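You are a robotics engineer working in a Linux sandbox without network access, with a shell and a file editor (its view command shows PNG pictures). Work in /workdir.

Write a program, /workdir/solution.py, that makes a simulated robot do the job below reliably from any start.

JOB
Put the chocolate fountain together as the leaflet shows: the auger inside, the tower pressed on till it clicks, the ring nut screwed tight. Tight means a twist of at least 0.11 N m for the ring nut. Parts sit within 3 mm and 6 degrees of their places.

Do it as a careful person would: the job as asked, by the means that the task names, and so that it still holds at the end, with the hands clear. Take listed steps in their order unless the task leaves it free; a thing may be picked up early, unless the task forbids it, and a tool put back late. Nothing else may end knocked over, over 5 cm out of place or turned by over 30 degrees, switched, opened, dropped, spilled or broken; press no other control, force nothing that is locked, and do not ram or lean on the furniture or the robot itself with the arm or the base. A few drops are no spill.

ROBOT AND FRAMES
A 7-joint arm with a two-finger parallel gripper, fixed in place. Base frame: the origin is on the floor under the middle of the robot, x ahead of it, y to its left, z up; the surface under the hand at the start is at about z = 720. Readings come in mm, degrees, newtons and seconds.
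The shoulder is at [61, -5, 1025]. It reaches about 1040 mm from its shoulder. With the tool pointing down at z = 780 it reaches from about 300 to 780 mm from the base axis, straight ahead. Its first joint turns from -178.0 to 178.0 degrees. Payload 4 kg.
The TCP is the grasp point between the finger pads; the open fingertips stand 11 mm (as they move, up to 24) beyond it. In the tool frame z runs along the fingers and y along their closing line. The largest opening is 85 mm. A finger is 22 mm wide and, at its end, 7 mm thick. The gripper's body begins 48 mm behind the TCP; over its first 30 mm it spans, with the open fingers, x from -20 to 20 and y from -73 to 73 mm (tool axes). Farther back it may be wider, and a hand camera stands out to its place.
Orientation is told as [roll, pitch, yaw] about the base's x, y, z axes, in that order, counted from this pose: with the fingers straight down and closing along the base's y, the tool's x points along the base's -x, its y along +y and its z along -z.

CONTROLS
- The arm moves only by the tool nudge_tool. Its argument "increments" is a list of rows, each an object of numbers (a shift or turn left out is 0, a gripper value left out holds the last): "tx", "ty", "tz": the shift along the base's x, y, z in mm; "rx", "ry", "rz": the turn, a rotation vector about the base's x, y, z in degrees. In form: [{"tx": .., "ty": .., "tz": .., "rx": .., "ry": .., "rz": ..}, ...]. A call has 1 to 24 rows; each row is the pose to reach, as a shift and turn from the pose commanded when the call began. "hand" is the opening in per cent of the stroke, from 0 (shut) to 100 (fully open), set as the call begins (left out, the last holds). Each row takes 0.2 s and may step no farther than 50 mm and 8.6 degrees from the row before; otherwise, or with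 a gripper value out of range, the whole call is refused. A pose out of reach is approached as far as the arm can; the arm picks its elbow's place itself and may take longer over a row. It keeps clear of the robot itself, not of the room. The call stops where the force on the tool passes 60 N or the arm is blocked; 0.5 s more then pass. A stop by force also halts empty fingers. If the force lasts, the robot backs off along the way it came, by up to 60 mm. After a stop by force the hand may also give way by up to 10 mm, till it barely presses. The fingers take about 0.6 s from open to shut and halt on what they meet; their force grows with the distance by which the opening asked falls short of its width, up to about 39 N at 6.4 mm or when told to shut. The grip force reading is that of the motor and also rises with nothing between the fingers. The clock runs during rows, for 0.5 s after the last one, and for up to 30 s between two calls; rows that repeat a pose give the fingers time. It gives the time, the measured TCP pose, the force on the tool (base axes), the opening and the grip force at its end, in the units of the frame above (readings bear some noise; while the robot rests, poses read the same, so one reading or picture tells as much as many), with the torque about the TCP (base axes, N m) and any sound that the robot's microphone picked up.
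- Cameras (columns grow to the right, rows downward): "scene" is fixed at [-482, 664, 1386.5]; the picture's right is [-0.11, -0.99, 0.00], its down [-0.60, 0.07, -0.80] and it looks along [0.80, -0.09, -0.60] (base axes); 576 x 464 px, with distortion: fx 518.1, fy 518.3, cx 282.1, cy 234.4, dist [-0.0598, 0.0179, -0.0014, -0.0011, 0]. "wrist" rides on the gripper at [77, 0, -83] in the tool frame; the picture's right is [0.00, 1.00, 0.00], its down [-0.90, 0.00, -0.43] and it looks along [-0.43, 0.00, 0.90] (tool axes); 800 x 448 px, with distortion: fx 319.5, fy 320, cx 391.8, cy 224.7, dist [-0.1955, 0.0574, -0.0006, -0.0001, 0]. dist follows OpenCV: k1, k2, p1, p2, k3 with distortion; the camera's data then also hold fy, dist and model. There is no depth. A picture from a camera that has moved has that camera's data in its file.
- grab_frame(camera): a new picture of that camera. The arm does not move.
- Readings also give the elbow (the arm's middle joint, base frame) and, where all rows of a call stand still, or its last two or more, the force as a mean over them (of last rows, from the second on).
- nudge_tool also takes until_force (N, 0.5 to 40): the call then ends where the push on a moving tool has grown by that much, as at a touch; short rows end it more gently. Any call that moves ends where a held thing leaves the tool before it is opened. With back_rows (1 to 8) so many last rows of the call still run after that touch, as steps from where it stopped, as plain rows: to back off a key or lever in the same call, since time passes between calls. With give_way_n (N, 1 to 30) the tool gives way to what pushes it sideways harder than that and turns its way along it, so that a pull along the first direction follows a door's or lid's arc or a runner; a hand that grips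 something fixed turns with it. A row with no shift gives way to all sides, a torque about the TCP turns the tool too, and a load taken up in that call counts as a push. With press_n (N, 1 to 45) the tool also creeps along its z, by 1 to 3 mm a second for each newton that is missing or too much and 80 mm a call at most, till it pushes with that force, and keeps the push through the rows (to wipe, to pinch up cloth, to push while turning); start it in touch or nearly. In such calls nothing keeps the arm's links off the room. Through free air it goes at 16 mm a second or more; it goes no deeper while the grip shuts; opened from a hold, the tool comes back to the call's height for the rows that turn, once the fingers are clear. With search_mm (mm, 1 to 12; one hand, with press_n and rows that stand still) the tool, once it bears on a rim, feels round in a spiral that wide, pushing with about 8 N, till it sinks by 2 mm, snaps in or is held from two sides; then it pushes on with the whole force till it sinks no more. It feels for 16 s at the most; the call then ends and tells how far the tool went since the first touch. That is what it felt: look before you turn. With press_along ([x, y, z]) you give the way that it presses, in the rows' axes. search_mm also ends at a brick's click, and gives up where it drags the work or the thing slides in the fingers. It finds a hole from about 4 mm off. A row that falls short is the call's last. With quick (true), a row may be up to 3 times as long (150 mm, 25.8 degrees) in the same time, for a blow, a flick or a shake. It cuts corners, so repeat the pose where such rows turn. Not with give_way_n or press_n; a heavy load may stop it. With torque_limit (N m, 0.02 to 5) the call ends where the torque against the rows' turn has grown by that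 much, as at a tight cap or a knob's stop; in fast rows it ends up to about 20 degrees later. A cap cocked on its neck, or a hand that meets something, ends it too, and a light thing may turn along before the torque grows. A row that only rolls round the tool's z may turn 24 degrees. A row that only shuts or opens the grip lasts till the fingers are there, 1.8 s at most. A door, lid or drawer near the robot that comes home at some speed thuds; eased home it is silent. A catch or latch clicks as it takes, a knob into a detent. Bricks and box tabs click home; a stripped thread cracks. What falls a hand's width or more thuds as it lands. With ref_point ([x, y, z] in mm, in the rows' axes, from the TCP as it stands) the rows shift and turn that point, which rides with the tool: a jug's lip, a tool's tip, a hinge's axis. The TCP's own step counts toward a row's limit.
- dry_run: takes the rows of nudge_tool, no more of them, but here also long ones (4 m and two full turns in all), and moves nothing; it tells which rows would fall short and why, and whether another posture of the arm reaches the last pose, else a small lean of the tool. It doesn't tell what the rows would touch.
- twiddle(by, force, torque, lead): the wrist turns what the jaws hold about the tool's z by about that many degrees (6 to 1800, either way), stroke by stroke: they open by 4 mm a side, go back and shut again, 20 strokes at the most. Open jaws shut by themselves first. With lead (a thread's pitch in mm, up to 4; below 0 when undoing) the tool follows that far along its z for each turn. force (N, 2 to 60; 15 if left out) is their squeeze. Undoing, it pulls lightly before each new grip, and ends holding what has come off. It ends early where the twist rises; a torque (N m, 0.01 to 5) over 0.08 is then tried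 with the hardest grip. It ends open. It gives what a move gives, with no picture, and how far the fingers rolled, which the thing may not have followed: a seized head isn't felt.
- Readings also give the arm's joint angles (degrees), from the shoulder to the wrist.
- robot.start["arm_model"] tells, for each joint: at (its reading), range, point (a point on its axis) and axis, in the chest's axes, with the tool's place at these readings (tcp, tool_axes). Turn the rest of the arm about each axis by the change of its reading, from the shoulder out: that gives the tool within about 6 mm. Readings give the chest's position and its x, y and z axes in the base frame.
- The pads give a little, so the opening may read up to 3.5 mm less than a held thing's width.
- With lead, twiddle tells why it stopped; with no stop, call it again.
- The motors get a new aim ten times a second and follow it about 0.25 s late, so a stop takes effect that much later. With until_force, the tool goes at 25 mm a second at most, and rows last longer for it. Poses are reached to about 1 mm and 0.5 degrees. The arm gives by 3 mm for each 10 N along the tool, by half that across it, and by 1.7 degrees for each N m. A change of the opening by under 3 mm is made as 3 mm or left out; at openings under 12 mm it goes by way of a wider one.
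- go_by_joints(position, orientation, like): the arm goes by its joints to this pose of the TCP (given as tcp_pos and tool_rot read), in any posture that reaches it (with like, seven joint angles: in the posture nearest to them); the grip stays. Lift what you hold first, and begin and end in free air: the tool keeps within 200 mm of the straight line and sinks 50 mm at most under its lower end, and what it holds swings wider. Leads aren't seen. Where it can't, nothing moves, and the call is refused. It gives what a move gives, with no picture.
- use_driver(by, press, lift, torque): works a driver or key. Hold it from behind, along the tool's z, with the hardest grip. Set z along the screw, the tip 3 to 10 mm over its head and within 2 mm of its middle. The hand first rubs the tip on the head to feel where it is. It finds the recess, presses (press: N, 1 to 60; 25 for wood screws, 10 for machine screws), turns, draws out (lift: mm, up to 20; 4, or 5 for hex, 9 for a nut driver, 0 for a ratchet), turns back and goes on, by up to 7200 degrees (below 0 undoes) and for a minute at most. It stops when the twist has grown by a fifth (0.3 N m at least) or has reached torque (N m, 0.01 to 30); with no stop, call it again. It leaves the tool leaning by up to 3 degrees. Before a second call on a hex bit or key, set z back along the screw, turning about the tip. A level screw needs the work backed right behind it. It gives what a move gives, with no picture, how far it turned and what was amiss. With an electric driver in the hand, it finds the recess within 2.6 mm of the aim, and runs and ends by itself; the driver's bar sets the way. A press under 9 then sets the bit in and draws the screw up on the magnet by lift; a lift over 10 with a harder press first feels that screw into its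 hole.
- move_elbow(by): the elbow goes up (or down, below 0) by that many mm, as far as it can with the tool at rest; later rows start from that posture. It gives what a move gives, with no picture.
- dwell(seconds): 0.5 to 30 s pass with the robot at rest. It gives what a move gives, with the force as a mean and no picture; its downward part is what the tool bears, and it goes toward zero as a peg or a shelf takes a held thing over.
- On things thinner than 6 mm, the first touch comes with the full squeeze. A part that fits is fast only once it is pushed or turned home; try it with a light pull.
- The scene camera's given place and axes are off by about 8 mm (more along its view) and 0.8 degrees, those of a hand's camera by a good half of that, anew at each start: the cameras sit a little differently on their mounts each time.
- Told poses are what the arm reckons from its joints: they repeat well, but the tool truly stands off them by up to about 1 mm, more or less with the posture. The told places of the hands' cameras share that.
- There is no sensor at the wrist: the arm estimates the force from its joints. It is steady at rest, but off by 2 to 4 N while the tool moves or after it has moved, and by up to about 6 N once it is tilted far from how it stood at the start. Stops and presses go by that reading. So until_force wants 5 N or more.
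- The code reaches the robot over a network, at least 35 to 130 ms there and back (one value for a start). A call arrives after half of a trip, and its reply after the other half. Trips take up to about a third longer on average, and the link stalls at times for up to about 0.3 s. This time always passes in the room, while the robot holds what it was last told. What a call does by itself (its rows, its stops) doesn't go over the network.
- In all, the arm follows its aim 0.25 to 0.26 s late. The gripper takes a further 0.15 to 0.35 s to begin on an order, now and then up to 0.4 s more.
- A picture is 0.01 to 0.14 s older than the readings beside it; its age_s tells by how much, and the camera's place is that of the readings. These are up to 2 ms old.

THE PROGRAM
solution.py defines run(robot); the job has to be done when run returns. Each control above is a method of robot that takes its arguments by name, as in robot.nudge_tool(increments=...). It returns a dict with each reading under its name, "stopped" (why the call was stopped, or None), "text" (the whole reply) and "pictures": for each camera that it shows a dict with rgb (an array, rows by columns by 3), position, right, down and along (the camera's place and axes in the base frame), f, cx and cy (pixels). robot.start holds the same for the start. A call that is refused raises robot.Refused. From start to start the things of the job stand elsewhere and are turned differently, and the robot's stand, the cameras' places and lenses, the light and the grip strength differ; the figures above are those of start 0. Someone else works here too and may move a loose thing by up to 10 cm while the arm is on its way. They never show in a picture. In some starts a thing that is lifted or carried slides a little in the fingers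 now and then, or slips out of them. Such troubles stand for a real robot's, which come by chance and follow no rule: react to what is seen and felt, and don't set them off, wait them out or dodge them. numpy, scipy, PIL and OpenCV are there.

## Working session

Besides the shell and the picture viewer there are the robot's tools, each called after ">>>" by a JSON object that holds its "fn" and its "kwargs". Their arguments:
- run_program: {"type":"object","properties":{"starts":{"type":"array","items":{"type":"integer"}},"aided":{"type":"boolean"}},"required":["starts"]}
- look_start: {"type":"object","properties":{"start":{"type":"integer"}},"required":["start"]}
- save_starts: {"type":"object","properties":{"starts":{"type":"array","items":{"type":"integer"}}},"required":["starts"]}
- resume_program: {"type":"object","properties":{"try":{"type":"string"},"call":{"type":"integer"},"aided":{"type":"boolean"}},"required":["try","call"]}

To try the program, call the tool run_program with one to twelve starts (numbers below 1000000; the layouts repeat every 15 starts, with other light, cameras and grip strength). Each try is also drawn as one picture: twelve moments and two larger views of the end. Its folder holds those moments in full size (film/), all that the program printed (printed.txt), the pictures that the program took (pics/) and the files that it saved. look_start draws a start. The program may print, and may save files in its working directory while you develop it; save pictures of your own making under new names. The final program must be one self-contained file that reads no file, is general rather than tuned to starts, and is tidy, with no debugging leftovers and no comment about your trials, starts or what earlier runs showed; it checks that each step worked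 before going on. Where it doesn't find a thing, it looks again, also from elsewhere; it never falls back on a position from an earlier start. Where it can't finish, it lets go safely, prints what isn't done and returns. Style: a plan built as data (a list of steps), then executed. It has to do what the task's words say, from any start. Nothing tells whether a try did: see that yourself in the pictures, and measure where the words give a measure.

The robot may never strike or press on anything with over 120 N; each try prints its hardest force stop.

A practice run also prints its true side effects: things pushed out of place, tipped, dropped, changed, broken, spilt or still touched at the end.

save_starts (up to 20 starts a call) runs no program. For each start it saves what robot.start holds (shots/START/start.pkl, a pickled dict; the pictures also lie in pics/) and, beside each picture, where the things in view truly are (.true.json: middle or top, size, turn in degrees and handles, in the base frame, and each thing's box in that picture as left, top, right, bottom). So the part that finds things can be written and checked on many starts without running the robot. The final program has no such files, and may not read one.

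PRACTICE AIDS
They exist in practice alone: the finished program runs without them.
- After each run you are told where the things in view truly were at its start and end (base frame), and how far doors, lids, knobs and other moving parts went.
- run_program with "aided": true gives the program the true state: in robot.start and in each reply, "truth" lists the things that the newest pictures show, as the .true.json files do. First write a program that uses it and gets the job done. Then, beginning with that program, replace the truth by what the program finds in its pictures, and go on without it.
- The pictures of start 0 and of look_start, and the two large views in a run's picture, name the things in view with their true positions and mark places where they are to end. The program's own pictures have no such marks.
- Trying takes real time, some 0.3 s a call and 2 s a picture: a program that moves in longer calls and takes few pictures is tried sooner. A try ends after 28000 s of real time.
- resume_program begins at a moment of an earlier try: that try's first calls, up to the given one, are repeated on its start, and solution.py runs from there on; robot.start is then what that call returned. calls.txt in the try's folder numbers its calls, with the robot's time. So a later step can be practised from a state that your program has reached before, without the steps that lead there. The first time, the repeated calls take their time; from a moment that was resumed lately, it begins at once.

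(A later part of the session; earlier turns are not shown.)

```bash
cd /workdir; cat dev/src/h_job.py
```

```text
# ---------------------------------------------------------------- the job

@dataclass(frozen=True)
class Place:
    """Where a part belongs. Heights are those of its foot over the foot of the base.

    The part is lined up anew at each gate on its way down. Play is how far it may sit off the fountain's axis,
    leeway how far from its seat its height may be read when it is there. Slack is for fitting it to a picture.
    """
    seat: float
    gates: tuple
    play: float
    leeway: float = 2.3
    slack: tuple = (1.5, 1.5, 1.5, 3, 3, 0)


PLACES = {
    "bowl": Place(52, (92, 65), 0.6),
    "auger": Place(60, (100, 82), 0.5, leeway=7, slack=(1.5, 1.5, 0, 3, 3, 0)),
    "tower": Place(55, (200, 186, 120, 66), 0.1),
    "large tier": Place(94, (215, 127), 0.3),
    "medium tier": Place(120, (215, 153), 0.3),
    "small tier": Place(146, (215, 175), 0.3),
    "crown": Place(181, (218, 205), 0.5),
    "ring nut": Place(190, (218, 205), 0.3),
}
NUT_TIGHT_HEIGHT, NUT_GRIP_HEIGHT, NUT_TORQUE, THREAD_PITCH = 184.0, 196.0, 0.2, 2.0
LIFT = 35.0
SEARCH_ORDER = ("bowl", "large tier", "medium tier", "small tier", "crown", "ring nut", "auger", "tower")
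FEELERS = [reach * spin(angle)[:, 0] for reach, first in ((0, 0), (1.3, 0), (2.4, 45))
           for angle in range(first, 360, 90 if reach else 360)]

# Where the wrist camera looks: the spot on the board, the distance, the turn aside and the lean.
OVERVIEW = ((10, 0, 0), 430, 0, 12)
LEAFLET_VIEW = ((300, 0, 90), 420, 0, 45)
SIDE_VIEWS = (((10, 230, 0), 350, 25, 12), ((50, -250, 0), 350, -25, 12))
FURTHER_VIEWS = (((170, 250, 0), 380, -50, 20), ((170, -250, 0), 380, 50, 20), ((-90, 0, 0), 380, 0, 12),
                 ((0, 430, 0), 380, 0, 12), ((0, -430, 0), 380, 0, 12))


class Job:
    """What is known of the table, and the actions that the plan is made of."""

    def __init__(self, robot):
        self.robot, self.arm = robot, Arm(robot)
        self.world, self.mounted = {}, []
        self.held, self.grip = None, None

    # ------------------------------------------------------------ moving

    def check(self, stopped):
        if self.held and (abs(self.arm.gap - self.grip.width) > 4 or "left the tool" in (stopped or "")):
            name, self.held = self.held, None
            raise Trouble(f"the {name} has left the fingers")
        if stopped:
            raise Trouble(f"the arm was stopped: {stopped}")

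    def feel(self, goal, pace, force):
        """Moves toward the goal, and tells whether the hand or its load met something on the way."""
        stopped = self.arm.glide(goal, pace, until_force=force)
        self.check(stopped if "left the tool" in (stopped or "") else None)
        return bool(stopped)

    def route_to(self, goal):
        load = self.held and (self.held, self.grip.tool.inverse())
        return route(self.arm.joints, goal, self.arm.gap, self.world, load)

    def travel(self, *goals):
        """Goes to the first of the goals to which there is a clear way."""
        for goal in goals:
            postures = self.route_to(goal)
            if postures:
                for posture in postures:
                    self.check(self.arm.swing(posture))
                return
        raise Trouble("there is no clear way for the hand")

    def go_to_view(self, spot, distance, aside, lean):
        board = self.world["board"]
        goals = viewpoints(board.outer(np.array(spot, float)), distance, bearing(board.R[:, 0]) + aside, lean)
        self.travel(*islice(goals, 12))

    def look_from(self, viewpoint):
        self.go_to_view(*viewpoint)
        return self.arm.look()

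    def on_axis(self, height):
        return self.world["base"].shifted(height * UP)

    def height_of(self, pose):
        return pose.p[2] - self.world["base"].p[2]

    def held_pose(self):
        return self.arm.tool @ self.grip.tool.inverse()

    # ------------------------------------------------------------ looking

    def survey(self):
        """Finds the board, the leaflet and the parts, and how the wrist camera sits on its mount."""
        board = self.rough_board()
        self.world = {"board": board, "leaflet": board @ Pose([220, 0, 0])}
        self.arm.set_gap(OPEN)
        views = [self.look_from(view) for view in (OVERVIEW, LEAFLET_VIEW) + SIDE_VIEWS]
        over_base = raised(Pose(board.outer(np.array([35, 0, 100])), hand_turn(bearing(board.p - SHOULDER), 0)), 110)
        for twist in (-115, 0, 115):
            self.travel(over_base @ Pose(R=spin(twist)))
            views.append(self.arm.look())
        world = find_fixtures(board, views)
        if not world:
            raise Trouble("the fountain's base is not to be seen")
        world["leaflet"] = find_leaflet(views, world)
        for name in SEARCH_ORDER:
            pose = find_part(name, views, world)
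            if pose:
                world[name] = pose
        slacks = {"base": FLAT, "board": FLAT, **{name: LOOSE for name in PLACES if name in world}}
        self.world = fit(world, slacks, views, reach=1.5, drift=0.3, remount=True)
        self.arm.mount = views[0].mount
        self.find_missing()

    def rough_board(self):
        board = find_board(View(self.robot.grab_frame(camera="scene")["pictures"]["scene"]))
        for heading in (30, -20, 80, -70):
            if board:
                break
            self.travel(*islice(viewpoints(SHOULDER * [1, 1, 0] + spin(heading) @ [560, 0, BOARD_Z], 520, heading), 5))
            board = find_board(self.arm.look())
        if not board:
            raise Trouble("the kit's board is not to be seen")
        return board

    def find_missing(self):
        """Looks for the parts whose places aren't known, from more and more sides."""
        views = []
        for more in ((OVERVIEW,) + SIDE_VIEWS, FURTHER_VIEWS):
            missing = [name for name in SEARCH_ORDER if name not in self.world and name != self.held]
            views += [self.look_from(view) for view in more if missing]
            for name in missing:
                pose = find_part(name, views, self.world)
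                if pose:
                    self.world[name] = pose

    def take_stock(self):
        """Checks that the loose parts still lie where they did, and finds those that don't."""
        self.go_to_view(*OVERVIEW)
        view = self.look_at_fountain()
        for name in [name for name in PLACES if name in self.world and name not in self.mounted]:
            pose = fit(self.world, {name: (1.5, 1.5, 0.5, 0.5, 0.5, 1)}, [view])[name]
            share, in_view = support(name, pose, [view], self.world)
            if in_view > 0.3 and share < 0.33:
                del self.world[name]
        self.find_missing()

    def look_closely(self, name):
        """Corrects a part's pose from a picture taken just before the hand goes for it."""
        pose, share = located(name, self.world[name], self.arm.look(), self.world, (3, 3, 0, 2, 2, 3), 9)
        if share < FOUND:
            del self.world[name]
            raise Trouble(f"the {name} is no longer where it was")
        self.world[name] = pose

    def look_at_fountain(self):
        """Takes a picture and places the fountain anew by it, which also makes up for the arm's own error."""
        view = self.arm.look()
        if not self.follow_fountain(view):
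            names, shifts, soft = ["base"] + self.mounted, square(130, 2), view.softened(1.5)
            scores = sum(scan(name, self.world[name], shifts, [soft], {}) * SHAPES[name].radius for name in names)
            if not self.follow_fountain(view, shifts[scores.argmax()]):
                raise Trouble("the fountain is not where it was")
        return view

    def follow_fountain(self, view, shift=np.zeros(3)):
        """Moves the base and the mounted parts to where the picture shows them, if that is near this shift."""
        names = ["base"] + self.mounted
        world = {**self.world, **{name: self.world[name].shifted(shift) for name in names}}
        if self.held:
            world[self.held] = self.held_pose()
        slacks = {name: np.array([1, 1, 0.3, 1, 1, 0]) * PLACES[name].play for name in self.mounted}
        world = fit(world, {"base": FIXED, **slacks}, [view], reach=4, drift=1.5)
        shares, weights = np.array([support(name, world[name], [view], world) for name in names]).T
        found = shares @ weights > 0.35 * weights.sum()
        if found:
            self.world.update({name: self.world[name].shifted(shift - view.drift) for name in names})
        view.place(view.mount, np.zeros(3))
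        return found

    def measure_grip(self, view):
        """Finds how the held part sits in the fingers now; it may have slid, or swung about the closing line."""
        name, tool, slack = self.held, self.arm.tool, PLACES[self.held].slack
        pose, share = located(name, self.held_pose(), view, self.world, slack, 9, leans=3)
        if share < 0.55:
            pivot, angles = tool.at(fingertip(self.arm.gap) - 8), steps_within(60, np.degrees(2 / SHAPES[name].reach))
            poses = [self.held_pose().turned(turn(angle * tool.R[:, 1]), pivot) for angle in angles]
            shifts = grid(steps_within(15, 1), (0,), steps_within(15, 1)) @ tool.R.T
            guess = best_of(name, poses, shifts, [view.softened(1.5)], self.world)
            swung, swung_share = located(name, guess, view, self.world, slack, 4)
            if swung_share > share + 0.08:
                pose, share = swung, swung_share
        if share > 0.35:
            self.grip = replace(self.grip, tool=pose.inverse() @ tool)

    def find_on_fountain(self, name, view):
        """The part's pose at its seat or anywhere above it, or None."""
        place, seated = PLACES[name], self.on_axis(PLACES[name].seat)
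        pose, share = located(name, seated, view, self.world, place.slack, 6, leans=3)
        if share < CLEAR and place.slack[2]:
            shifts = grid((-2, 0, 2), (-2, 0, 2), np.arange(-8, place.gates[0] - place.seat))
            guess = best_of(name, leanings(name, seated), shifts, [view.softened(1.5)], self.world)
            caught, caught_share = located(name, guess, view, self.world, place.slack, 4)
            if caught_share > share + 0.08:
                pose, share = caught, caught_share
        return pose if share > 0.38 else None

    # ------------------------------------------------------------ taking and leaving

    def rise_for(self, name, pose):
        """How far the part has to go straight up from this pose before it is free."""
        return max(PLACES[name].gates[0] - self.height_of(pose), 10) if self.is_on_axis(pose, 20) else LIFT

    def best_hold(self, name, pose, world):
        """The best hold on the part at this pose that also serves to put it on the fountain, or None."""
        place, best = PLACES[name], None
        rise = self.rise_for(name, pose)
        for grip in sorted(GRIPS[name], key=lambda grip: grip.cost):
            picks = holds(name, pose, [grip], rise, world)
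            seats = picks and holds(name, self.on_axis(place.seat), [grip], place.gates[0] - place.seat, world, 30)
            if seats and (not best or picks[0].cost + seats[0].cost - grip.cost < best.cost):
                best = replace(picks[0], cost=picks[0].cost + seats[0].cost - grip.cost)
        return best

    def take(self, name, hold):
        """Picks the part up, after a last look at it."""
        seen_at = self.world[name]
        self.travel(backed_off(hold.tool))
        self.arm.set_gap(hold.grip.opening)
        self.look_closely(name)
        pose = self.world[name]
        tool = hold.tool.turned(swing(seen_at.axis, pose.axis), seen_at.p).shifted(pose.p - seen_at.p)
        if hold_cost(name, hold.grip, tool, LIFT, self.world) is None:
            raise Trouble(f"the {name} has to be taken another way")
        self.check(self.arm.glide(backed_off(tool, 10), pace=5, until_force=12))
        self.check(self.arm.glide(tool, pace=2, until_force=12))
        self.arm.settle(tool, 0.6)
        self.arm.set_gap(0)
        del self.world[name]
        if abs(self.arm.gap - hold.grip.width) > 3:
            raise Trouble(f"the fingers did not shut on the {name} as planned")
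        self.held, self.grip = name, replace(hold.grip, tool=pose.inverse() @ self.arm.tool, width=self.arm.gap)
        self.check(self.arm.glide(self.arm.tool.shifted(self.rise_for(name, pose) * UP), pace=6))
        self.measure_grip(self.arm.look())

    def release(self):
        """Lets go of the part and draws the hand back along its fingers."""
        self.world[self.held], self.held = self.held_pose(), None
        self.arm.set_gap(self.grip.opening)
        self.check(self.arm.glide(backed_off(self.arm.tool), pace=8))

    def spare_places(self, name, worlds):
        """Poses on the board at which the part lies free in all these worlds, the roomiest first."""
        board, shape = self.world["board"], SHAPES[name]
        turns = rests(name)[0]
        places = []
        for spot, rest in product(board.outer(grid(steps_within(120, 30), steps_within(300, 30), [0])), turns[::6]):
            pose = rest.shifted(spot)
            skin = pose.outer(shape.skin[::3])
            if (np.abs(board.inner(skin)[:, :2]) < BOARD_TOP[-1][:2]).all():
                room = min(distance_of(skin, world, [name, "board"], 70) for world in worlds)
                places.append((room - 0.1 * abs(np.hypot(*(spot - SHOULDER)[:2]) - 520), room, pose))
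        return [pose for _, room, pose in sorted(places, key=lambda place: -place[0]) if room > 15]

    def shift(self, name, later):
        """Lays the part somewhere from where it can be put on the fountain, once the world is as later."""
        picks = [self.grip] if self.held else holds(name, self.world[name], GRIPS[name] + SHIFTING_GRIPS.get(name, []),
                                                    LIFT, self.world, 10)
        if not picks:
            raise Trouble(f"the hand can't get at the {name}")
        if not self.held:
            self.take(name, picks[0])
        for pose in self.spare_places(name, (self.world, later))[:60]:
            ways = holds(name, pose, [self.grip], LIFT, self.world, 10)
            if ways and ways[0].cost < self.grip.cost + 25 and self.best_hold(name, pose, later):
                return self.put_down(ways[0].tool)
        raise Trouble(f"there is no room for the {name}")

    def put_down(self, tool):
        in_part = self.grip.tool
        self.travel(tool.shifted(LIFT * UP))
        self.measure_grip(self.arm.look())
        sunk = min((tool @ grip.inverse()).outer(SHAPES[self.held].skin)[:, 2].min() for grip in (in_part, self.grip.tool))
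        self.feel(tool.shifted((BOARD_Z + 5 - sunk) * UP), 5, 8)
        self.feel(self.arm.tool.shifted(-9 * UP), 1.2, 5)
        name = self.held
        self.release()
        self.world[name] = refined(name, self.world[name], [self.arm.look()], self.world)[0]

    def make_room(self):
        """Moves any part out of the way that the hand couldn't get at once the fountain has grown beside it."""
        later = dict(self.world)
        for name, place in PLACES.items():
            if name in self.world and not self.best_hold(name, self.world[name], later):
                if not holds(name, self.world[name], GRIPS[name] + SHIFTING_GRIPS.get(name, []), LIFT, later, 10):
                    self.shift(name, later)
            later[name] = self.on_axis(place.seat)

    # ------------------------------------------------------------ building

    def mount(self, name):
        """Puts the part on the fountain, and checks that it sits there."""
        if not self.held:
            self.take_stock()
            if name not in self.world:
                raise Trouble(f"the {name} is not to be seen")
            if self.is_seated(name, self.world[name]):
                return self.count_as_mounted(name)
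            hold = self.best_hold(name, self.world[name], self.world)
            if not hold:
                self.shift(name, self.world)
                hold = self.best_hold(name, self.world[name], self.world)
            if not hold:
                raise Trouble(f"the {name} lies badly")
            self.take(name, hold)
        self.insert(name)
        if name == "tower":
            self.press_tower()
        self.release()
        pose = self.find_on_fountain(name, self.look_at_fountain())
        if not pose:
            del self.world[name]
            raise Trouble(f"the {name} is not on the fountain")
        self.world[name] = pose
        if not self.is_seated(name, pose):
            raise Trouble(f"the {name} does not sit right")
        self.count_as_mounted(name)

    def is_on_axis(self, pose, within):
        return np.hypot(*(pose.p - self.world["base"].p)[:2]) < within

    def is_seated(self, name, pose):
        place = PLACES[name]
        return self.is_on_axis(pose, 2.5) and abs(self.height_of(pose) - place.seat) < place.leeway and pose.tilt < 4

    def count_as_mounted(self, name):
        self.world[name] = self.on_axis(PLACES[name].seat)
        self.mounted.append(name)

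    def insert(self, name):
        """Lowers the held part to its seat. Where it catches, it is lifted and tried again a little aside."""
        place = PLACES[name]
        rise = place.gates[0] - place.seat
        ways = holds(name, self.on_axis(place.seat), [self.grip], rise, self.world, 10)
        if not ways:
            self.shift(name, self.world)
            raise Trouble(f"the {name} had turned in the fingers")
        self.travel(*[way.tool.shifted(rise * UP) for way in ways[:6]])
        for gate, end in zip(place.gates, place.gates[1:] + (place.seat - place.leeway,)):
            for feeler in FEELERS:
                self.line_up(gate, feeler)
                touched = self.lower(gate, end, feeler, steer=end > place.seat)
                height = self.height_of(self.held_pose())
                if not touched or height < place.seat + place.leeway:
                    break
                self.check(self.arm.glide(self.arm.tool.shifted((gate + 1 - height) * UP), pace=4))
            else:
                raise Trouble(f"the {name} does not go down")

    def tool_for(self, height, offset):
        """The tool pose, near the present one, that holds the part upright on the fountain's axis at this height."""
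        part = self.held_pose()
        return Pose(self.on_axis(height).p + offset, swing(part.axis, UP) @ part.R) @ self.grip.tool

    def line_up(self, height, feeler):
        """Brings the held part over the fountain's axis by sight."""
        for _ in range(3):
            view = self.look_at_fountain()
            self.check(None)
            self.measure_grip(view)
            goal = self.tool_for(height, feeler)
            small = np.linalg.norm(goal.p - self.arm.tool.p) < 4 and angle_between(goal.axis, self.arm.tool.axis) < 2.5
            self.check(self.arm.settle(goal))
            if small:
                break

    def lower(self, start, end, offset, steer):
        """Goes down, and tells whether the part met something. Steered, it is kept on the axis in short legs."""
        legs = int((start - end) / 18) + 1 if steer else 1
        for height in np.linspace(start, end, legs + 1)[1:]:
            if self.feel(self.tool_for(height, offset), 4 if steer else 2, 7):
                return True
        return False

    def press_tower(self):
        """Pushes down with what the hand holds or stands on, till the tower clicks."""
        for force in (22, 28, 34):
            if not self.arm.tower_clicked:
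                self.arm.call("nudge_tool", increments=[{}] * 6, press_n=force, press_along=[0, 0, -1])
        self.arm.ease_off()

    def tips_on_axis(self, axes, height, gap):
        """The tool pose with these axes that has the fingers' ends on the fountain's axis at this height."""
        return Pose(self.on_axis(height + 6).p - (fingertip(gap) - 6) * axes[:, 2], axes)

    def hover_over_top(self, height, gap):
        """Brings the hand over the fountain's top and looks at it.

        Returns the most upright axes with which the fingers reach this height there.
        """
        out = bearing(self.world["base"].p - SHOULDER)
        for lean, twist in product((0, 1, 2, 3, 4, 6, 8), (-60, -30, -90, 0, 30)):
            axes = hand_turn(out, lean) @ spin(twist)
            hovers = [self.tips_on_axis(hand_turn(out, lean + more) @ spin(twist), 235, gap) for more in (0, 2, 4, 7)]
            if joints_for(self.tips_on_axis(axes, height + 3, gap)) is not None and any(map(self.route_to, hovers)):
                self.arm.set_gap(gap)
                self.travel(*hovers)
                self.look_at_fountain()
                return axes
        raise Trouble("the fountain's top is out of reach")

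    def keep_tower_clicked(self):
        """Presses the tower home again with the fingertips, if it was heard to come loose."""
        if not self.arm.tower_clicked:
            name, gap = ("ring nut", 28) if "ring nut" in self.mounted else ("tower", 20)
            top = self.height_of(self.world[name]) + SHAPES[name].height
            axes = self.hover_over_top(top, gap)
            self.feel(self.tips_on_axis(axes, top + 5, gap), 4, 8)
            self.feel(self.tips_on_axis(axes, top - 8, gap), 1.5, 5)
            self.press_tower()
            self.check(self.arm.glide(self.arm.tool.shifted(20 * UP), pace=5))
        if not self.arm.tower_clicked:
            raise Trouble("the tower does not click")

    def tighten_nut(self):
        """Screws the ring nut down till the twist has risen, and checks that it sits low enough for that.

        The fingers hold it lightly and are centred anew after each half turn, as a push aside unclicks the tower.
        """
        name, stopped = "ring nut", ""
        self.keep_tower_clicked()
        axes = self.hover_over_top(NUT_GRIP_HEIGHT, 50)
        tool = self.tips_on_axis(axes, NUT_GRIP_HEIGHT, 40)
        self.check(self.arm.glide(tool, pace=4, until_force=10))
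        for _ in range(16):
            self.check(self.arm.swing_to(tool, joints_for(tool)))
            stopped = self.arm.call("twiddle", by=180, force=3, torque=NUT_TORQUE, lead=THREAD_PITCH) or ""
            if self.arm.gap < 48:
                self.arm.set_gap(52)
            if "torque" in stopped or not self.arm.tower_clicked:
                break
        self.check(self.arm.glide(backed_off(self.arm.tool, 25), pace=5))
        self.world[name] = self.find_on_fountain(name, self.look_at_fountain()) or self.world[name]
        if "torque" not in stopped or self.height_of(self.world[name]) > NUT_TIGHT_HEIGHT + 1.8:
            raise Trouble("the ring nut is not tight yet")

    def withdraw(self):
        """Takes the hand clear, and checks that everything is still in its place."""
        self.keep_tower_clicked()
        self.go_to_view((45, 0, 120), 330, 0, 40)
        view = self.look_at_fountain()
        for name in self.mounted:
            pose = fit(self.world, {name: (1, 1, 1, 1, 1, 1)}, [view])[name]
            share, in_view = support(name, pose, [view], self.world)
            if in_view > 0.3 and share < 0.25:
                raise Trouble(f"the {name} is not in its place")

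    # ------------------------------------------------------------ when something has gone wrong

    def back_out(self):
        """Gets the hand into free air, with the part if it holds one."""
        if self.held:
            self.feel(self.arm.tool.shifted(self.rise_for(self.held, self.held_pose()) * UP), 5, 15)
            return
        self.arm.set_gap(self.arm.gap + 12)
        if clearance(self.arm.tool, self.arm.gap, self.world) < 40:
            self.arm.glide(backed_off(self.arm.tool, 45), pace=5, until_force=15)

    def give_up(self):
        """Puts down what the hand holds and takes the hand clear, as far as that can be done."""
        with suppress(Trouble):
            if self.held:
                self.shift(self.held, self.world)
        with suppress(Trouble):
            if "board" in self.world and not self.held:
                self.go_to_view(*OVERVIEW)


@dataclass(frozen=True)
class Step:
    aim: str
    action: object
    arguments: tuple = ()
    attempts: int = 3


PLAN = [
    Step("find the kit", Job.survey, attempts=2),
    Step("make room round the base", Job.make_room, attempts=4),
    Step("put the bowl on the base", Job.mount, ("bowl",), 7),
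    Step("stand the auger on the shaft", Job.mount, ("auger",), 7),
    Step("press the tower on over the auger", Job.mount, ("tower",), 7),
    Step("make sure that the tower has clicked", Job.keep_tower_clicked),
    Step("slide the large tier down the tower", Job.mount, ("large tier",), 7),
    Step("slide the medium tier down the tower", Job.mount, ("medium tier",), 7),
    Step("slide the small tier down the tower", Job.mount, ("small tier",), 7),
    Step("put the crown on", Job.mount, ("crown",), 7),
    Step("make sure that the tower is still clicked", Job.keep_tower_clicked),
    Step("set the ring nut on its thread", Job.mount, ("ring nut",), 7),
    Step("screw the ring nut tight", Job.tighten_nut, attempts=10),
    Step("check the fountain with the hand clear", Job.withdraw, attempts=2),
]


def carry_out(job, step):
    for _ in range(step.attempts):
        try:
            step.action(job, *step.arguments)
            return True
        except Trouble as trouble:
            print(f"{step.aim}: {trouble}")
            with suppress(Trouble):
                job.back_out()
    return False


def run(robot):
    job = Job(robot)
    for index, step in enumerate(PLAN):
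        if not carry_out(job, step):
            job.give_up()
            print("Not done: " + "; ".join(later.aim for later in PLAN[index:]) + ".")
            return
    print("The fountain is put together.")
```

```bash
cd /workdir; cat dev/ed.py dev/load.py dev/mkexp.py dev/rec.py dev/mk.sh; cat /tmp/e0.py; ls runs | tail -8
```

```text
import re
def sub(f,a,b):
    s=open(f).read(); assert s.count(a)==1,(f,a,s.count(a)); open(f,'w').write(s.replace(a,b))
def method(f,name,new,indent='    '):
    s=open(f).read(); m=re.search(rf'^{indent}def {name}\(.*?(?=^\n?{indent}(def |# ---|@)|^\n\n\S|\Z)',s,re.S|re.M); assert m,name
    open(f,'w').write(s[:m.start()]+(new.strip('\n')+'\n' if new else '')+s[m.end()+(0 if new else 1):])
def func(f,name,new):
    s=open(f).read(); m=re.search(rf'^def {name}\(.*?(?=^\n\n\S|\Z)',s,re.S|re.M); assert m,name
    open(f,'w').write(s[:m.start()]+(new.strip('\n')+'\n' if new else '')+s[m.end()+(0 if new else 2):])
A,B,C,D,E,F,G,H=[f'/workdir/dev/src/{n}.py' for n in 'a_base b_shapes c_vision d_hand e_arm f_find g_grips h_job'.split()]; R='/workdir/dev/rec.py'
import glob,pickle,sys,time
for _f in sorted(glob.glob('/workdir/dev/src/*.py')): exec(compile(open(_f).read(),_f,'exec'))
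from PIL import Image
np.set_printoptions(suppress=True,precision=2,linewidth=200)
def log_of(run): return pickle.load(open(glob.glob(f'/workdir/runs/{run}*')[0]+'/log.pkl','rb'))
def view_of(l,mount=Pose()):
    tool=Pose(l['p'],l['R']); cov=[(b,tool) for b in fingers(round(l.get('gap',85)),2.0)+HAND_BODY[:1]] if l.get('cam','wrist')=='wrist' else []
    v=View(l['pic'],mount if l.get('cam','wrist')=='wrist' else Pose(),cov); v.rgb=l['pic']['rgb']; v.tool=tool; return v
def overlay(v,world,names=None,k=1.0,box=None,dot=1):
    x0,y0,x1,y1=box or (0,0,*v.size); M=np.array([[k,0,-k*x0],[0,k,-k*y0]])
    im=cv2.warpAffine(v.rgb,M,(int(k*(x1-x0)),int(k*(y1-y0))),flags=cv2.INTER_CUBIC)
    for n in names or world:
        P,N,s=v.trace(SHAPES[n],world[n],bodies_of(world,[n]),4)
        for u in v.project(P)@M[:,:2].T+M[:,2]: cv2.circle(im,tuple(np.round(u*8).astype(int)),8*dot-3,(0,80,255),-1,cv2.LINE_AA,3)
    return im
def zoom(v,world,n,size=420,names=None):
    P,N,s=v.trace(SHAPES[n],world[n],[],4)
    if len(P)==0: return np.zeros((size,size,3),np.uint8)
    uv=v.project(P); c=(uv.min(0)+uv.max(0))/2; h=(uv.max(0)-uv.min(0)).max()/2+10
    im=overlay(v,world,names or [n],size/2/h,(c[0]-h,c[1]-h,c[0]+h,c[1]+h)); return cv2.resize(im,(size,size))
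def sheet(ims,cols,out='/tmp/m.png'):
    h=max(i.shape[0] for i in ims); w=max(i.shape[1] for i in ims); W=np.zeros((h*((len(ims)+cols-1)//cols),w*cols,3),np.uint8)
    for j,i in enumerate(ims): W[j//cols*h:j//cols*h+i.shape[0],j%cols*w:j%cols*w+i.shape[1]]=i
    Image.fromarray(W).save(out)
TRUE={'fountain base':'base','fountain bowl':'bowl','fountain tower':'tower','chocolate fountain kit board':'board','chocolate fountain leaflet':'leaflet'}
DEBUG=False
def rec_of(run): return pickle.load(open(sorted(glob.glob(f'/workdir/runs/*{run}'))[-1]+'/rec.pkl','rb'))
def shots_of(rec):
    out=[]; truth={}
    for i,(n,kw,r) in enumerate(rec):
        if isinstance(r,str): continue
        if 'tcp_pos' in r: last=r
        for t in r.get('truth') or []: truth[TRUE.get(t['name'],t['name'])]=t
        if n=='grab_frame':
            R=Rotation.from_euler('xyz',last['tool_rot'],degrees=True).as_matrix()@TOOL_DOWN
            out.append(dict(i=i,cam=kw['camera'],pic=r['pictures'][kw['camera']],p=np.array(last['tcp_pos']),R=R,gap=last['finger_gap'],truth=dict(truth)))
    return out
import json,os
def run_dir(run): return sorted(glob.glob(f'/workdir/runs/*{run}*' if run[0]!='s' else f'/workdir/runs/*{run}'))[-1]
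def snaps_of(run):
    d=run_dir(run); log,S=pickle.load(open(d+'/snaps.pkl','rb'))
    files=sorted((f for f in glob.glob(d+'/pics/*.png') if not os.path.basename(f).startswith('000')),key=lambda f:int(os.path.basename(f).split('_')[0]))
    assert len(files)==len(S),(len(files),len(S))
    for s,f in zip(S,files): s['file']=f
    return log,S
class _Arm: pass
def job_at(s):
    d=json.load(open(s['file'][:-4]+'.json')); d['rgb']=np.array(Image.open(s['file']).convert('RGB'))
    j=Job.__new__(Job); j.arm=_Arm(); j.arm.tool=Pose(*s['tool']); j.arm.gap=s['gap']; j.arm.mount=Pose(*s['mount']); j.arm.joints=s['joints']
    j.world={n:Pose(*p) for n,p in s['world'].items()}; j.held=s['held']; j.mounted=list(s['mounted']); j.grip=s['grip'] and Grip(Pose(*s['grip'][0]),*s['grip'][1:])
    v=view_of(dict(pic=d,p=j.arm.tool.p,R=j.arm.tool.R,gap=s['gap'],cam=s['cam']),j.arm.mount); j.arm.look=lambda:v
    return j,v
def full_world(j,v):
    w=dict(j.world)
    if j.held: w[j.held]=j.arm.tool.shifted(v.drift)@j.grip.tool.inverse()
    return w
# usage: mkexp.py RUN PICINDEX EXPFILE  -> solution.py that restores the job's state as at that picture; prints the call to resume from
import sys,pickle,glob,base64
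exec(open('/workdir/dev/load.py').read())
log,S=snaps_of(sys.argv[1]); s=dict(S[int(sys.argv[2])]); s.pop('truth')
src=''.join(open(f).read() for f in sorted(glob.glob('/workdir/dev/src/*.py')))
L=lambda x: [L(y) for y in x] if isinstance(x,(tuple,list)) else x.tolist() if hasattr(x,'tolist') else {k:L(v) for k,v in x.items()} if isinstance(x,dict) else x
src+=f'''
_S={L(s)!r}
def restored(robot):
    j=Job(robot); j.arm.mount=Pose(*_S['mount']); j.world={{n:Pose(*p) for n,p in _S['world'].items()}}; j.held=_S['held']; j.mounted=list(_S['mounted'])
    j.grip=_S['grip'] and Grip(Pose(*_S['grip'][0]),*_S['grip'][1:]); j.arm.tower_clicked='tower' in j.mounted
    return j
'''+open(sys.argv[3]).read()+open('/workdir/dev/rec.py').read()
open('/workdir/solution.py','w').write(src); compile(src,'x','exec'); print('resume',run_dir(sys.argv[1]),'call',s['i']-1)


# ---- practice recorder
import pickle as _pickle, traceback as _tb, time as _time
np.set_printoptions(suppress=True, precision=1, linewidth=200)
_LOG, _SNAPS, _TRUTH = [], [], {}
_NAMES = {'fountain base': 'base', 'fountain bowl': 'bowl', 'fountain tower': 'tower', 'chocolate fountain kit board': 'board', 'chocolate fountain leaflet': 'leaflet'}
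def _say(*a): _LOG.append(f'[{len(_R.log) - 1} p{len(_SNAPS) - 1} {_R.t:.0f}s] ' + ' '.join(str(x) for x in a))
def _lean(rep): return {k: rep[k] for k in rep.keys() if k not in ('pictures', 'arm_model')}
class _Rec:
    def __init__(s, robot):
        s._r = robot; s.start = robot.start; s.Refused = robot.Refused; s.log = [('start', {}, _lean(robot.start))]; s.t = 0
    def __getattr__(s, name):
        def f(**kw):
            try: rep = getattr(s._r, name)(**kw)
            except s.Refused as e:
                s.log.append((name, kw, str(e))); _say('REFUSED', name, e); raise
            s.log.append((name, kw, _lean(rep))); s.t = rep.get('time', s.t)
            if name == 'grab_frame':
                _TRUTH.clear(); _TRUTH.update({_NAMES.get(t['name'], t['name']): t for t in rep.get('truth') or []})
                j = _JOB[0]; P = lambda p: (p.p, p.R)
                _SNAPS.append(dict(i=len(s.log) - 1, cam=kw['camera'], world={n: P(p) for n, p in j.world.items()}, held=j.held, mounted=list(j.mounted),
                                   grip=j.grip and (P(j.grip.tool), j.grip.width, j.grip.opening, j.grip.cost), mount=P(j.arm.mount), tool=P(j.arm.tool), gap=j.arm.gap, joints=j.arm.joints, truth=dict(_TRUTH)))
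            if rep.get('heard') or rep.get('stopped') or name == 'twiddle':
                _say(name, 'heard', rep.get('heard'), '|', (rep.get('stopped') or '').replace('the force on the tool changed by as much as was asked', 'TOUCH').split('; the commanded')[0][:110], rep.get('tcp_pos'), rep.get('ft_force'), rep.get('finger_gap'), rep.get('fingers rolled', ''))
            return rep
        return f
_JOB = []
def _wrap(name, after=None, before=None):
    f = getattr(Job, name)
    def g(self, *a, **k):
        b = before(self, *a) if before else None
        r = f(self, *a, **k)
        if after: after(self, r, b, *a)
        return r
    setattr(Job, name, g)
def _d(a, b): return f'{a.p - b.p} {angle_between(a.axis, b.axis):.1f}deg'
def _err(n, p): return f"ERR {p.outer(SHAPES[n].middle) - _TRUTH[n]['centre']} tilt {p.tilt:.0f}/{_TRUTH[n]['tilt']}" if n in _TRUTH and p else ''
_wrap('__init__', before=lambda s, r: _JOB.insert(0, s))
_wrap('take', before=lambda s, n, h: _say('TAKE', n, 'cost %.0f' % h.cost, 'lean %.0f' % angle_between(h.tool.axis, -UP), 'open', h.grip.opening, joints_for(h.tool).round()), after=lambda s, r, b, n, h: _say('  gap', s.grip.width))
_wrap('look_closely', before=lambda s, n: s.world[n], after=lambda s, r, b, n: _say('  close look', _d(s.world[n], b), _err(n, s.world[n])))
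def _mg(s, r, b, v):
    t = s.arm.tool.shifted(v.drift); p = t @ s.grip.tool.inverse()
    _say('  grip', _d(s.grip.tool.inverse(), b.inverse()), 'sup %.2f' % support(s.held, p, [v], s.world)[0], 'at', p.p - s.world['base'].p, 'tilt %.1f' % p.tilt, _err(s.held, p))
_wrap('measure_grip', before=lambda s, v: s.grip.tool, after=_mg)
def _at(s): p = s.arm.tool @ s.grip.tool.inverse(); return p.p - s.world['base'].p
_low = Job.lower
def _lower(s, a, e, o, *m, **k):
    b = _at(s) - o; r = _low(s, a, e, o, *m, **k); _say('  lower', b, '->', _at(s) - o, 'F', s.arm.force); return r
Job.lower = _lower
_wrap('find_on_fountain', after=lambda s, r, b, n, v: _say('  SEAT', n, r and (_d(r, s.on_axis(PLACES[n].seat)), '%.2f' % support(n, r, [v], s.world)[0]), _err(n, r), _err('base', s.world['base'])))
_wrap('put_down', before=lambda s, t: _say('PUT DOWN', s.held, t.p))
_wrap('find_missing', before=lambda s: [n for n in PLACES if n not in s.world], after=lambda s, r, b: b and _say('SEARCHED', {n: n in s.world and (s.world[n].outer(SHAPES[n].middle).round().tolist(), round(s.world[n].tilt)) for n in b}))
_run = run; _print = print
def print(*a): _print(*a); _say('>>>', *a)
def run(robot):
    global _R
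    _R = _Rec(robot); t0 = _time.process_time()
    try: _run(_R)
    except Exception: print(_tb.format_exc())
    finally:
        _say('CPU %.0f s' % (_time.process_time() - t0))
        open('log.txt', 'w').write('\n'.join(_LOG) + '\n')
        _pickle.dump((_R.log, _SNAPS), open('snaps.pkl', 'wb'))
cd /workdir; if [ "$1" = final ]; then cat dev/src/*.py > solution.py; else cat dev/src/*.py dev/rec.py > solution.py; fi; python3 -m py_compile solution.py && wc -l solution.py
def prep(robot):
    global j,a
    j=restored(robot); a=j.arm; j.count_as_mounted('ring nut')
def show(t):
    r=_R.log[-1][2]; _say(t,a.tool.p,'F',np.array(r.get('mean force',r['ft_force'])).round(1).tolist(),'Tz',r['torque'][2],'gap',a.gap,r['grip_force'],'CLICKED' if a.tower_clicked else 'popped')
def byj(tool,like):
    return a.call('go_by_joints',position=tool.p.tolist(),orientation=Rotation.from_matrix(tool.R@TOOL_DOWN).as_euler('xyz',degrees=True).tolist(),like=list(map(float,like)))
def step(d,n=2,**k): return a.call('nudge_tool',increments=[dict(tx=float(d[0]),ty=float(d[1]),tz=float(d[2]))]*n,**k)
def yaws():
    a.look(); _say('TRUTH',{n:(t['centre'],t['yaw'],t['tilt']) for n,t in _TRUTH.items() if n in('tower','ring nut','base')})
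def recover(tool):
    a.set_gap(50); show('opened')
    if a.tower_clicked: return
    up=tool.shifted(18*UP); a.glide(up,pace=5); a.set_gap(28); byj(up,joints_for(up)); show('over')
    a.glide(up.shifted(-14*UP),pace=1.5,until_force=5); show('touch')
    for f in (10,16,22,28):
        if a.tower_clicked: break
        a.call("nudge_tool", increments=[{}] * 5, press_n=f, press_along=[0, 0, -1]); show(f'press {f}')
    byj(up,joints_for(up)); show('lifted'); a.set_gap(50)
016_start16
017_start16
018_start16
019_start16
020_start15
020_start17
020_start18
020_start19
```

```bash
cd /workdir; grep -n "" runs/020_start15/log.txt | sed -n '/tighten/,$p' | cut -c1-220 | head -90
```

```text
(no output)
```

```bash
cd /workdir; grep -n "TAKE ring nut" -A200 runs/020_start15/log.txt | cut -c1-200 | head -75
```

```text
73:[313 p53 515s] TAKE ring nut cost 27 lean 6 open 56 [ 47.  40.   0. 114. -12.  23. 159.]
74-[318 p54 530s]   close look [0.8 1.2 0.2] 1.5deg ERR [1.1 0.5 1.1] tilt 11/11
75-[326 p55 541s]   grip [-0.  -0.  -0.4] 0.5deg sup 0.73 at [  10.  -303.8   33.4] tilt 11.0 ERR [1.  0.4 0.1] tilt 11/10
76-[326 p55 541s]   gap 39.9
77-[332 p56 555s]   grip [ 1.4  0.3 -0. ] 0.4deg sup 0.70 at [  1.    1.1 217.6] tilt 0.6 ERR [ 1.3 -0.1  1. ] tilt 1/1
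78-[335 p56 559s]   lower [ -0.   -0.1 217.5] -> [  0.3   0.2 204.3] F [-0.7  0.1  3. ]
79-[337 p57 560s]   grip [-0.2  0.2  0.2] 0.6deg sup 0.69 at [  0.4   0.  204.5] tilt 0.4 ERR [ 0.9 -0.5 -0. ] tilt 0/0
80-[343 p57 567s] nudge_tool heard pop |  [321.7, 631.1, 947.4] [-0.3, -0.3, 3.8] 39.9 
81-[343 p57 567s]   lower [  0.7   0.6 204.9] -> [  0.2  -0.5 189.2] F [-0.3 -0.3  3.8]
82-[344 p57 569s] nudge_tool heard snap |  [321.2, 631.8, 945.6] [0.3, 0.0, 3.0] 55.9 
83-[347 p58 572s]   SEAT ring nut ('[-0.1 -0.6 -0.7] 0.4deg', '0.65') ERR [ 1.8 -0.3  0.3] tilt 0/0 ERR [1.9 0.3 1. ] tilt 0/0
84-[355 p59 595s] twiddle heard None |  [322.9, 633.5, 944.4] [-2.1, 0.5, 1.9] 58.9 180.0
85-[357 p59 614s] twiddle heard None |  [322.6, 633.3, 943.9] [-1.1, 1.2, 2.2] 58.9 180.0
86-[359 p59 633s] twiddle heard pop |  [322.7, 632.1, 944.6] [-1.4, 2.9, 0.7] 58.9 180.0
87-[362 p60 636s]   SEAT ring nut ('[-0.7  0.  -2.9] 0.5deg', '0.74') ERR [ 0.9 -0.   1. ] tilt 1/0 ERR [ 1.6 -0.1  1. ] tilt 0/0
88-[362 p60 636s] >>> screw the ring nut tight: the ring nut is not tight yet
89-[372 p61 663s] nudge_tool heard None | stopped in row 7: TOUCH [323.9, 632.5, 959.4] [-1.9, 0.2, 3.2] 28.5 
90-[375 p61 670s] nudge_tool heard None | stopped in row 6: the held thing left the tool [323.7, 633.0, 960.0] [-1.1, 0.1, 5.2] 24.3 
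91-[376 p61 672s] >>> screw the ring nut tight: the tower does not click
92-[385 p62 685s] nudge_tool heard None | stopped in row 7: TOUCH [323.7, 633.9, 959.1] [-2.1, -0.9, 3.2] 28.5 
93-[393 p62 698s] nudge_tool heard None | stopped in row 4: the held thing left the tool [324.0, 633.0, 966.7] [-1.8, 1.7, 0.9] 28.5 
94-[393 p62 698s] >>> screw the ring nut tight: the arm was stopped: stopped in row 4: the held thing left the tool; the commanded pose is now the measured one
95-[402 p63 718s] nudge_tool heard None | stopped in row 8: TOUCH [324.3, 633.4, 959.4] [-1.5, 1.1, 2.8] 28.5 
96-[410 p63 730s] nudge_tool heard None | stopped in row 3: the held thing left the tool [324.6, 633.2, 965.9] [-0.9, 0.2, 3.5] 27.7 
97-[410 p63 730s] >>> screw the ring nut tight: the arm was stopped: stopped in row 3: the held thing left the tool; the commanded pose is now the measured one
98-[419 p64 744s] nudge_tool heard None | stopped in row 8: TOUCH [324.2, 633.9, 959.6] [-0.4, 0.0, 3.5] 28.5 
99-[426 p64 755s] nudge_tool heard None | stopped in row 2: the held thing left the tool [323.9, 633.9, 959.5] [-2.5, -0.8, 3.8] 25.1 
100-[427 p64 757s] >>> screw the ring nut tight: the tower does not click
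101-[436 p65 774s] nudge_tool heard None | stopped in row 9: TOUCH [324.3, 633.8, 959.3] [-1.3, 0.7, 1.9] 28.1 
102-[444 p65 786s] nudge_tool heard None | stopped in row 3: the held thing left the tool [324.6, 634.1, 967.0] [0.9, 0.3, 2.8] 28.5 
103-[444 p65 786s] >>> screw the ring nut tight: the arm was stopped: stopped in row 3: the held thing left the tool; the commanded pose is now the measured one
104-[453 p66 804s] nudge_tool heard None | stopped in row 8: TOUCH [324.9, 635.3, 959.2] [-0.5, -0.2, 3.8] 28.5 
105-[461 p66 817s] nudge_tool heard None | stopped in row 3: the held thing left the tool [324.5, 635.1, 967.2] [-1.1, 2.4, 1.2] 27.7 
106-[461 p66 817s] >>> screw the ring nut tight: the arm was stopped: stopped in row 3: the held thing left the tool; the commanded pose is now the measured one
107-[471 p67 831s] nudge_tool heard None | stopped in row 8: TOUCH [325.2, 635.3, 959.4] [-2.7, -0.2, 3.0] 28.1 
108-[479 p67 844s] nudge_tool heard None | stopped in row 3: the held thing left the tool [324.8, 635.3, 967.9] [-1.9, -0.5, 1.6] 27.7 
109-[479 p67 844s] >>> screw the ring nut tight: the arm was stopped: stopped in row 3: the held thing left the tool; the commanded pose is now the measured one
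110-[489 p68 857s] nudge_tool heard None | stopped in row 7: TOUCH [325.1, 635.0, 959.6] [-1.2, 0.2, 2.9] 27.7 
111-[493 p68 865s] nudge_tool heard None | stopped in row 3: the held thing left the tool [323.9, 634.6, 959.2] [-1.7, -1.6, 4.6] 28.5 
112-[494 p68 866s] >>> screw the ring nut tight: the tower does not click
113-[503 p69 879s] nudge_tool heard None | stopped in row 6: TOUCH [324.7, 635.7, 959.3] [-1.8, 1.3, 1.8] 28.5 
114-[511 p69 892s] nudge_tool heard None | stopped in row 4: the held thing left the tool [325.2, 635.6, 969.2] [-1.8, 0.3, 1.5] 28.9 
115-[511 p69 892s] >>> screw the ring nut tight: the arm was stopped: stopped in row 4: the held thing left the tool; the commanded pose is now the measured one
116-[514 p69 904s] >>> Not done: screw the ring nut tight; check the fountain with the hand clear.
117-[514 p69 904s] CPU 76 s
```

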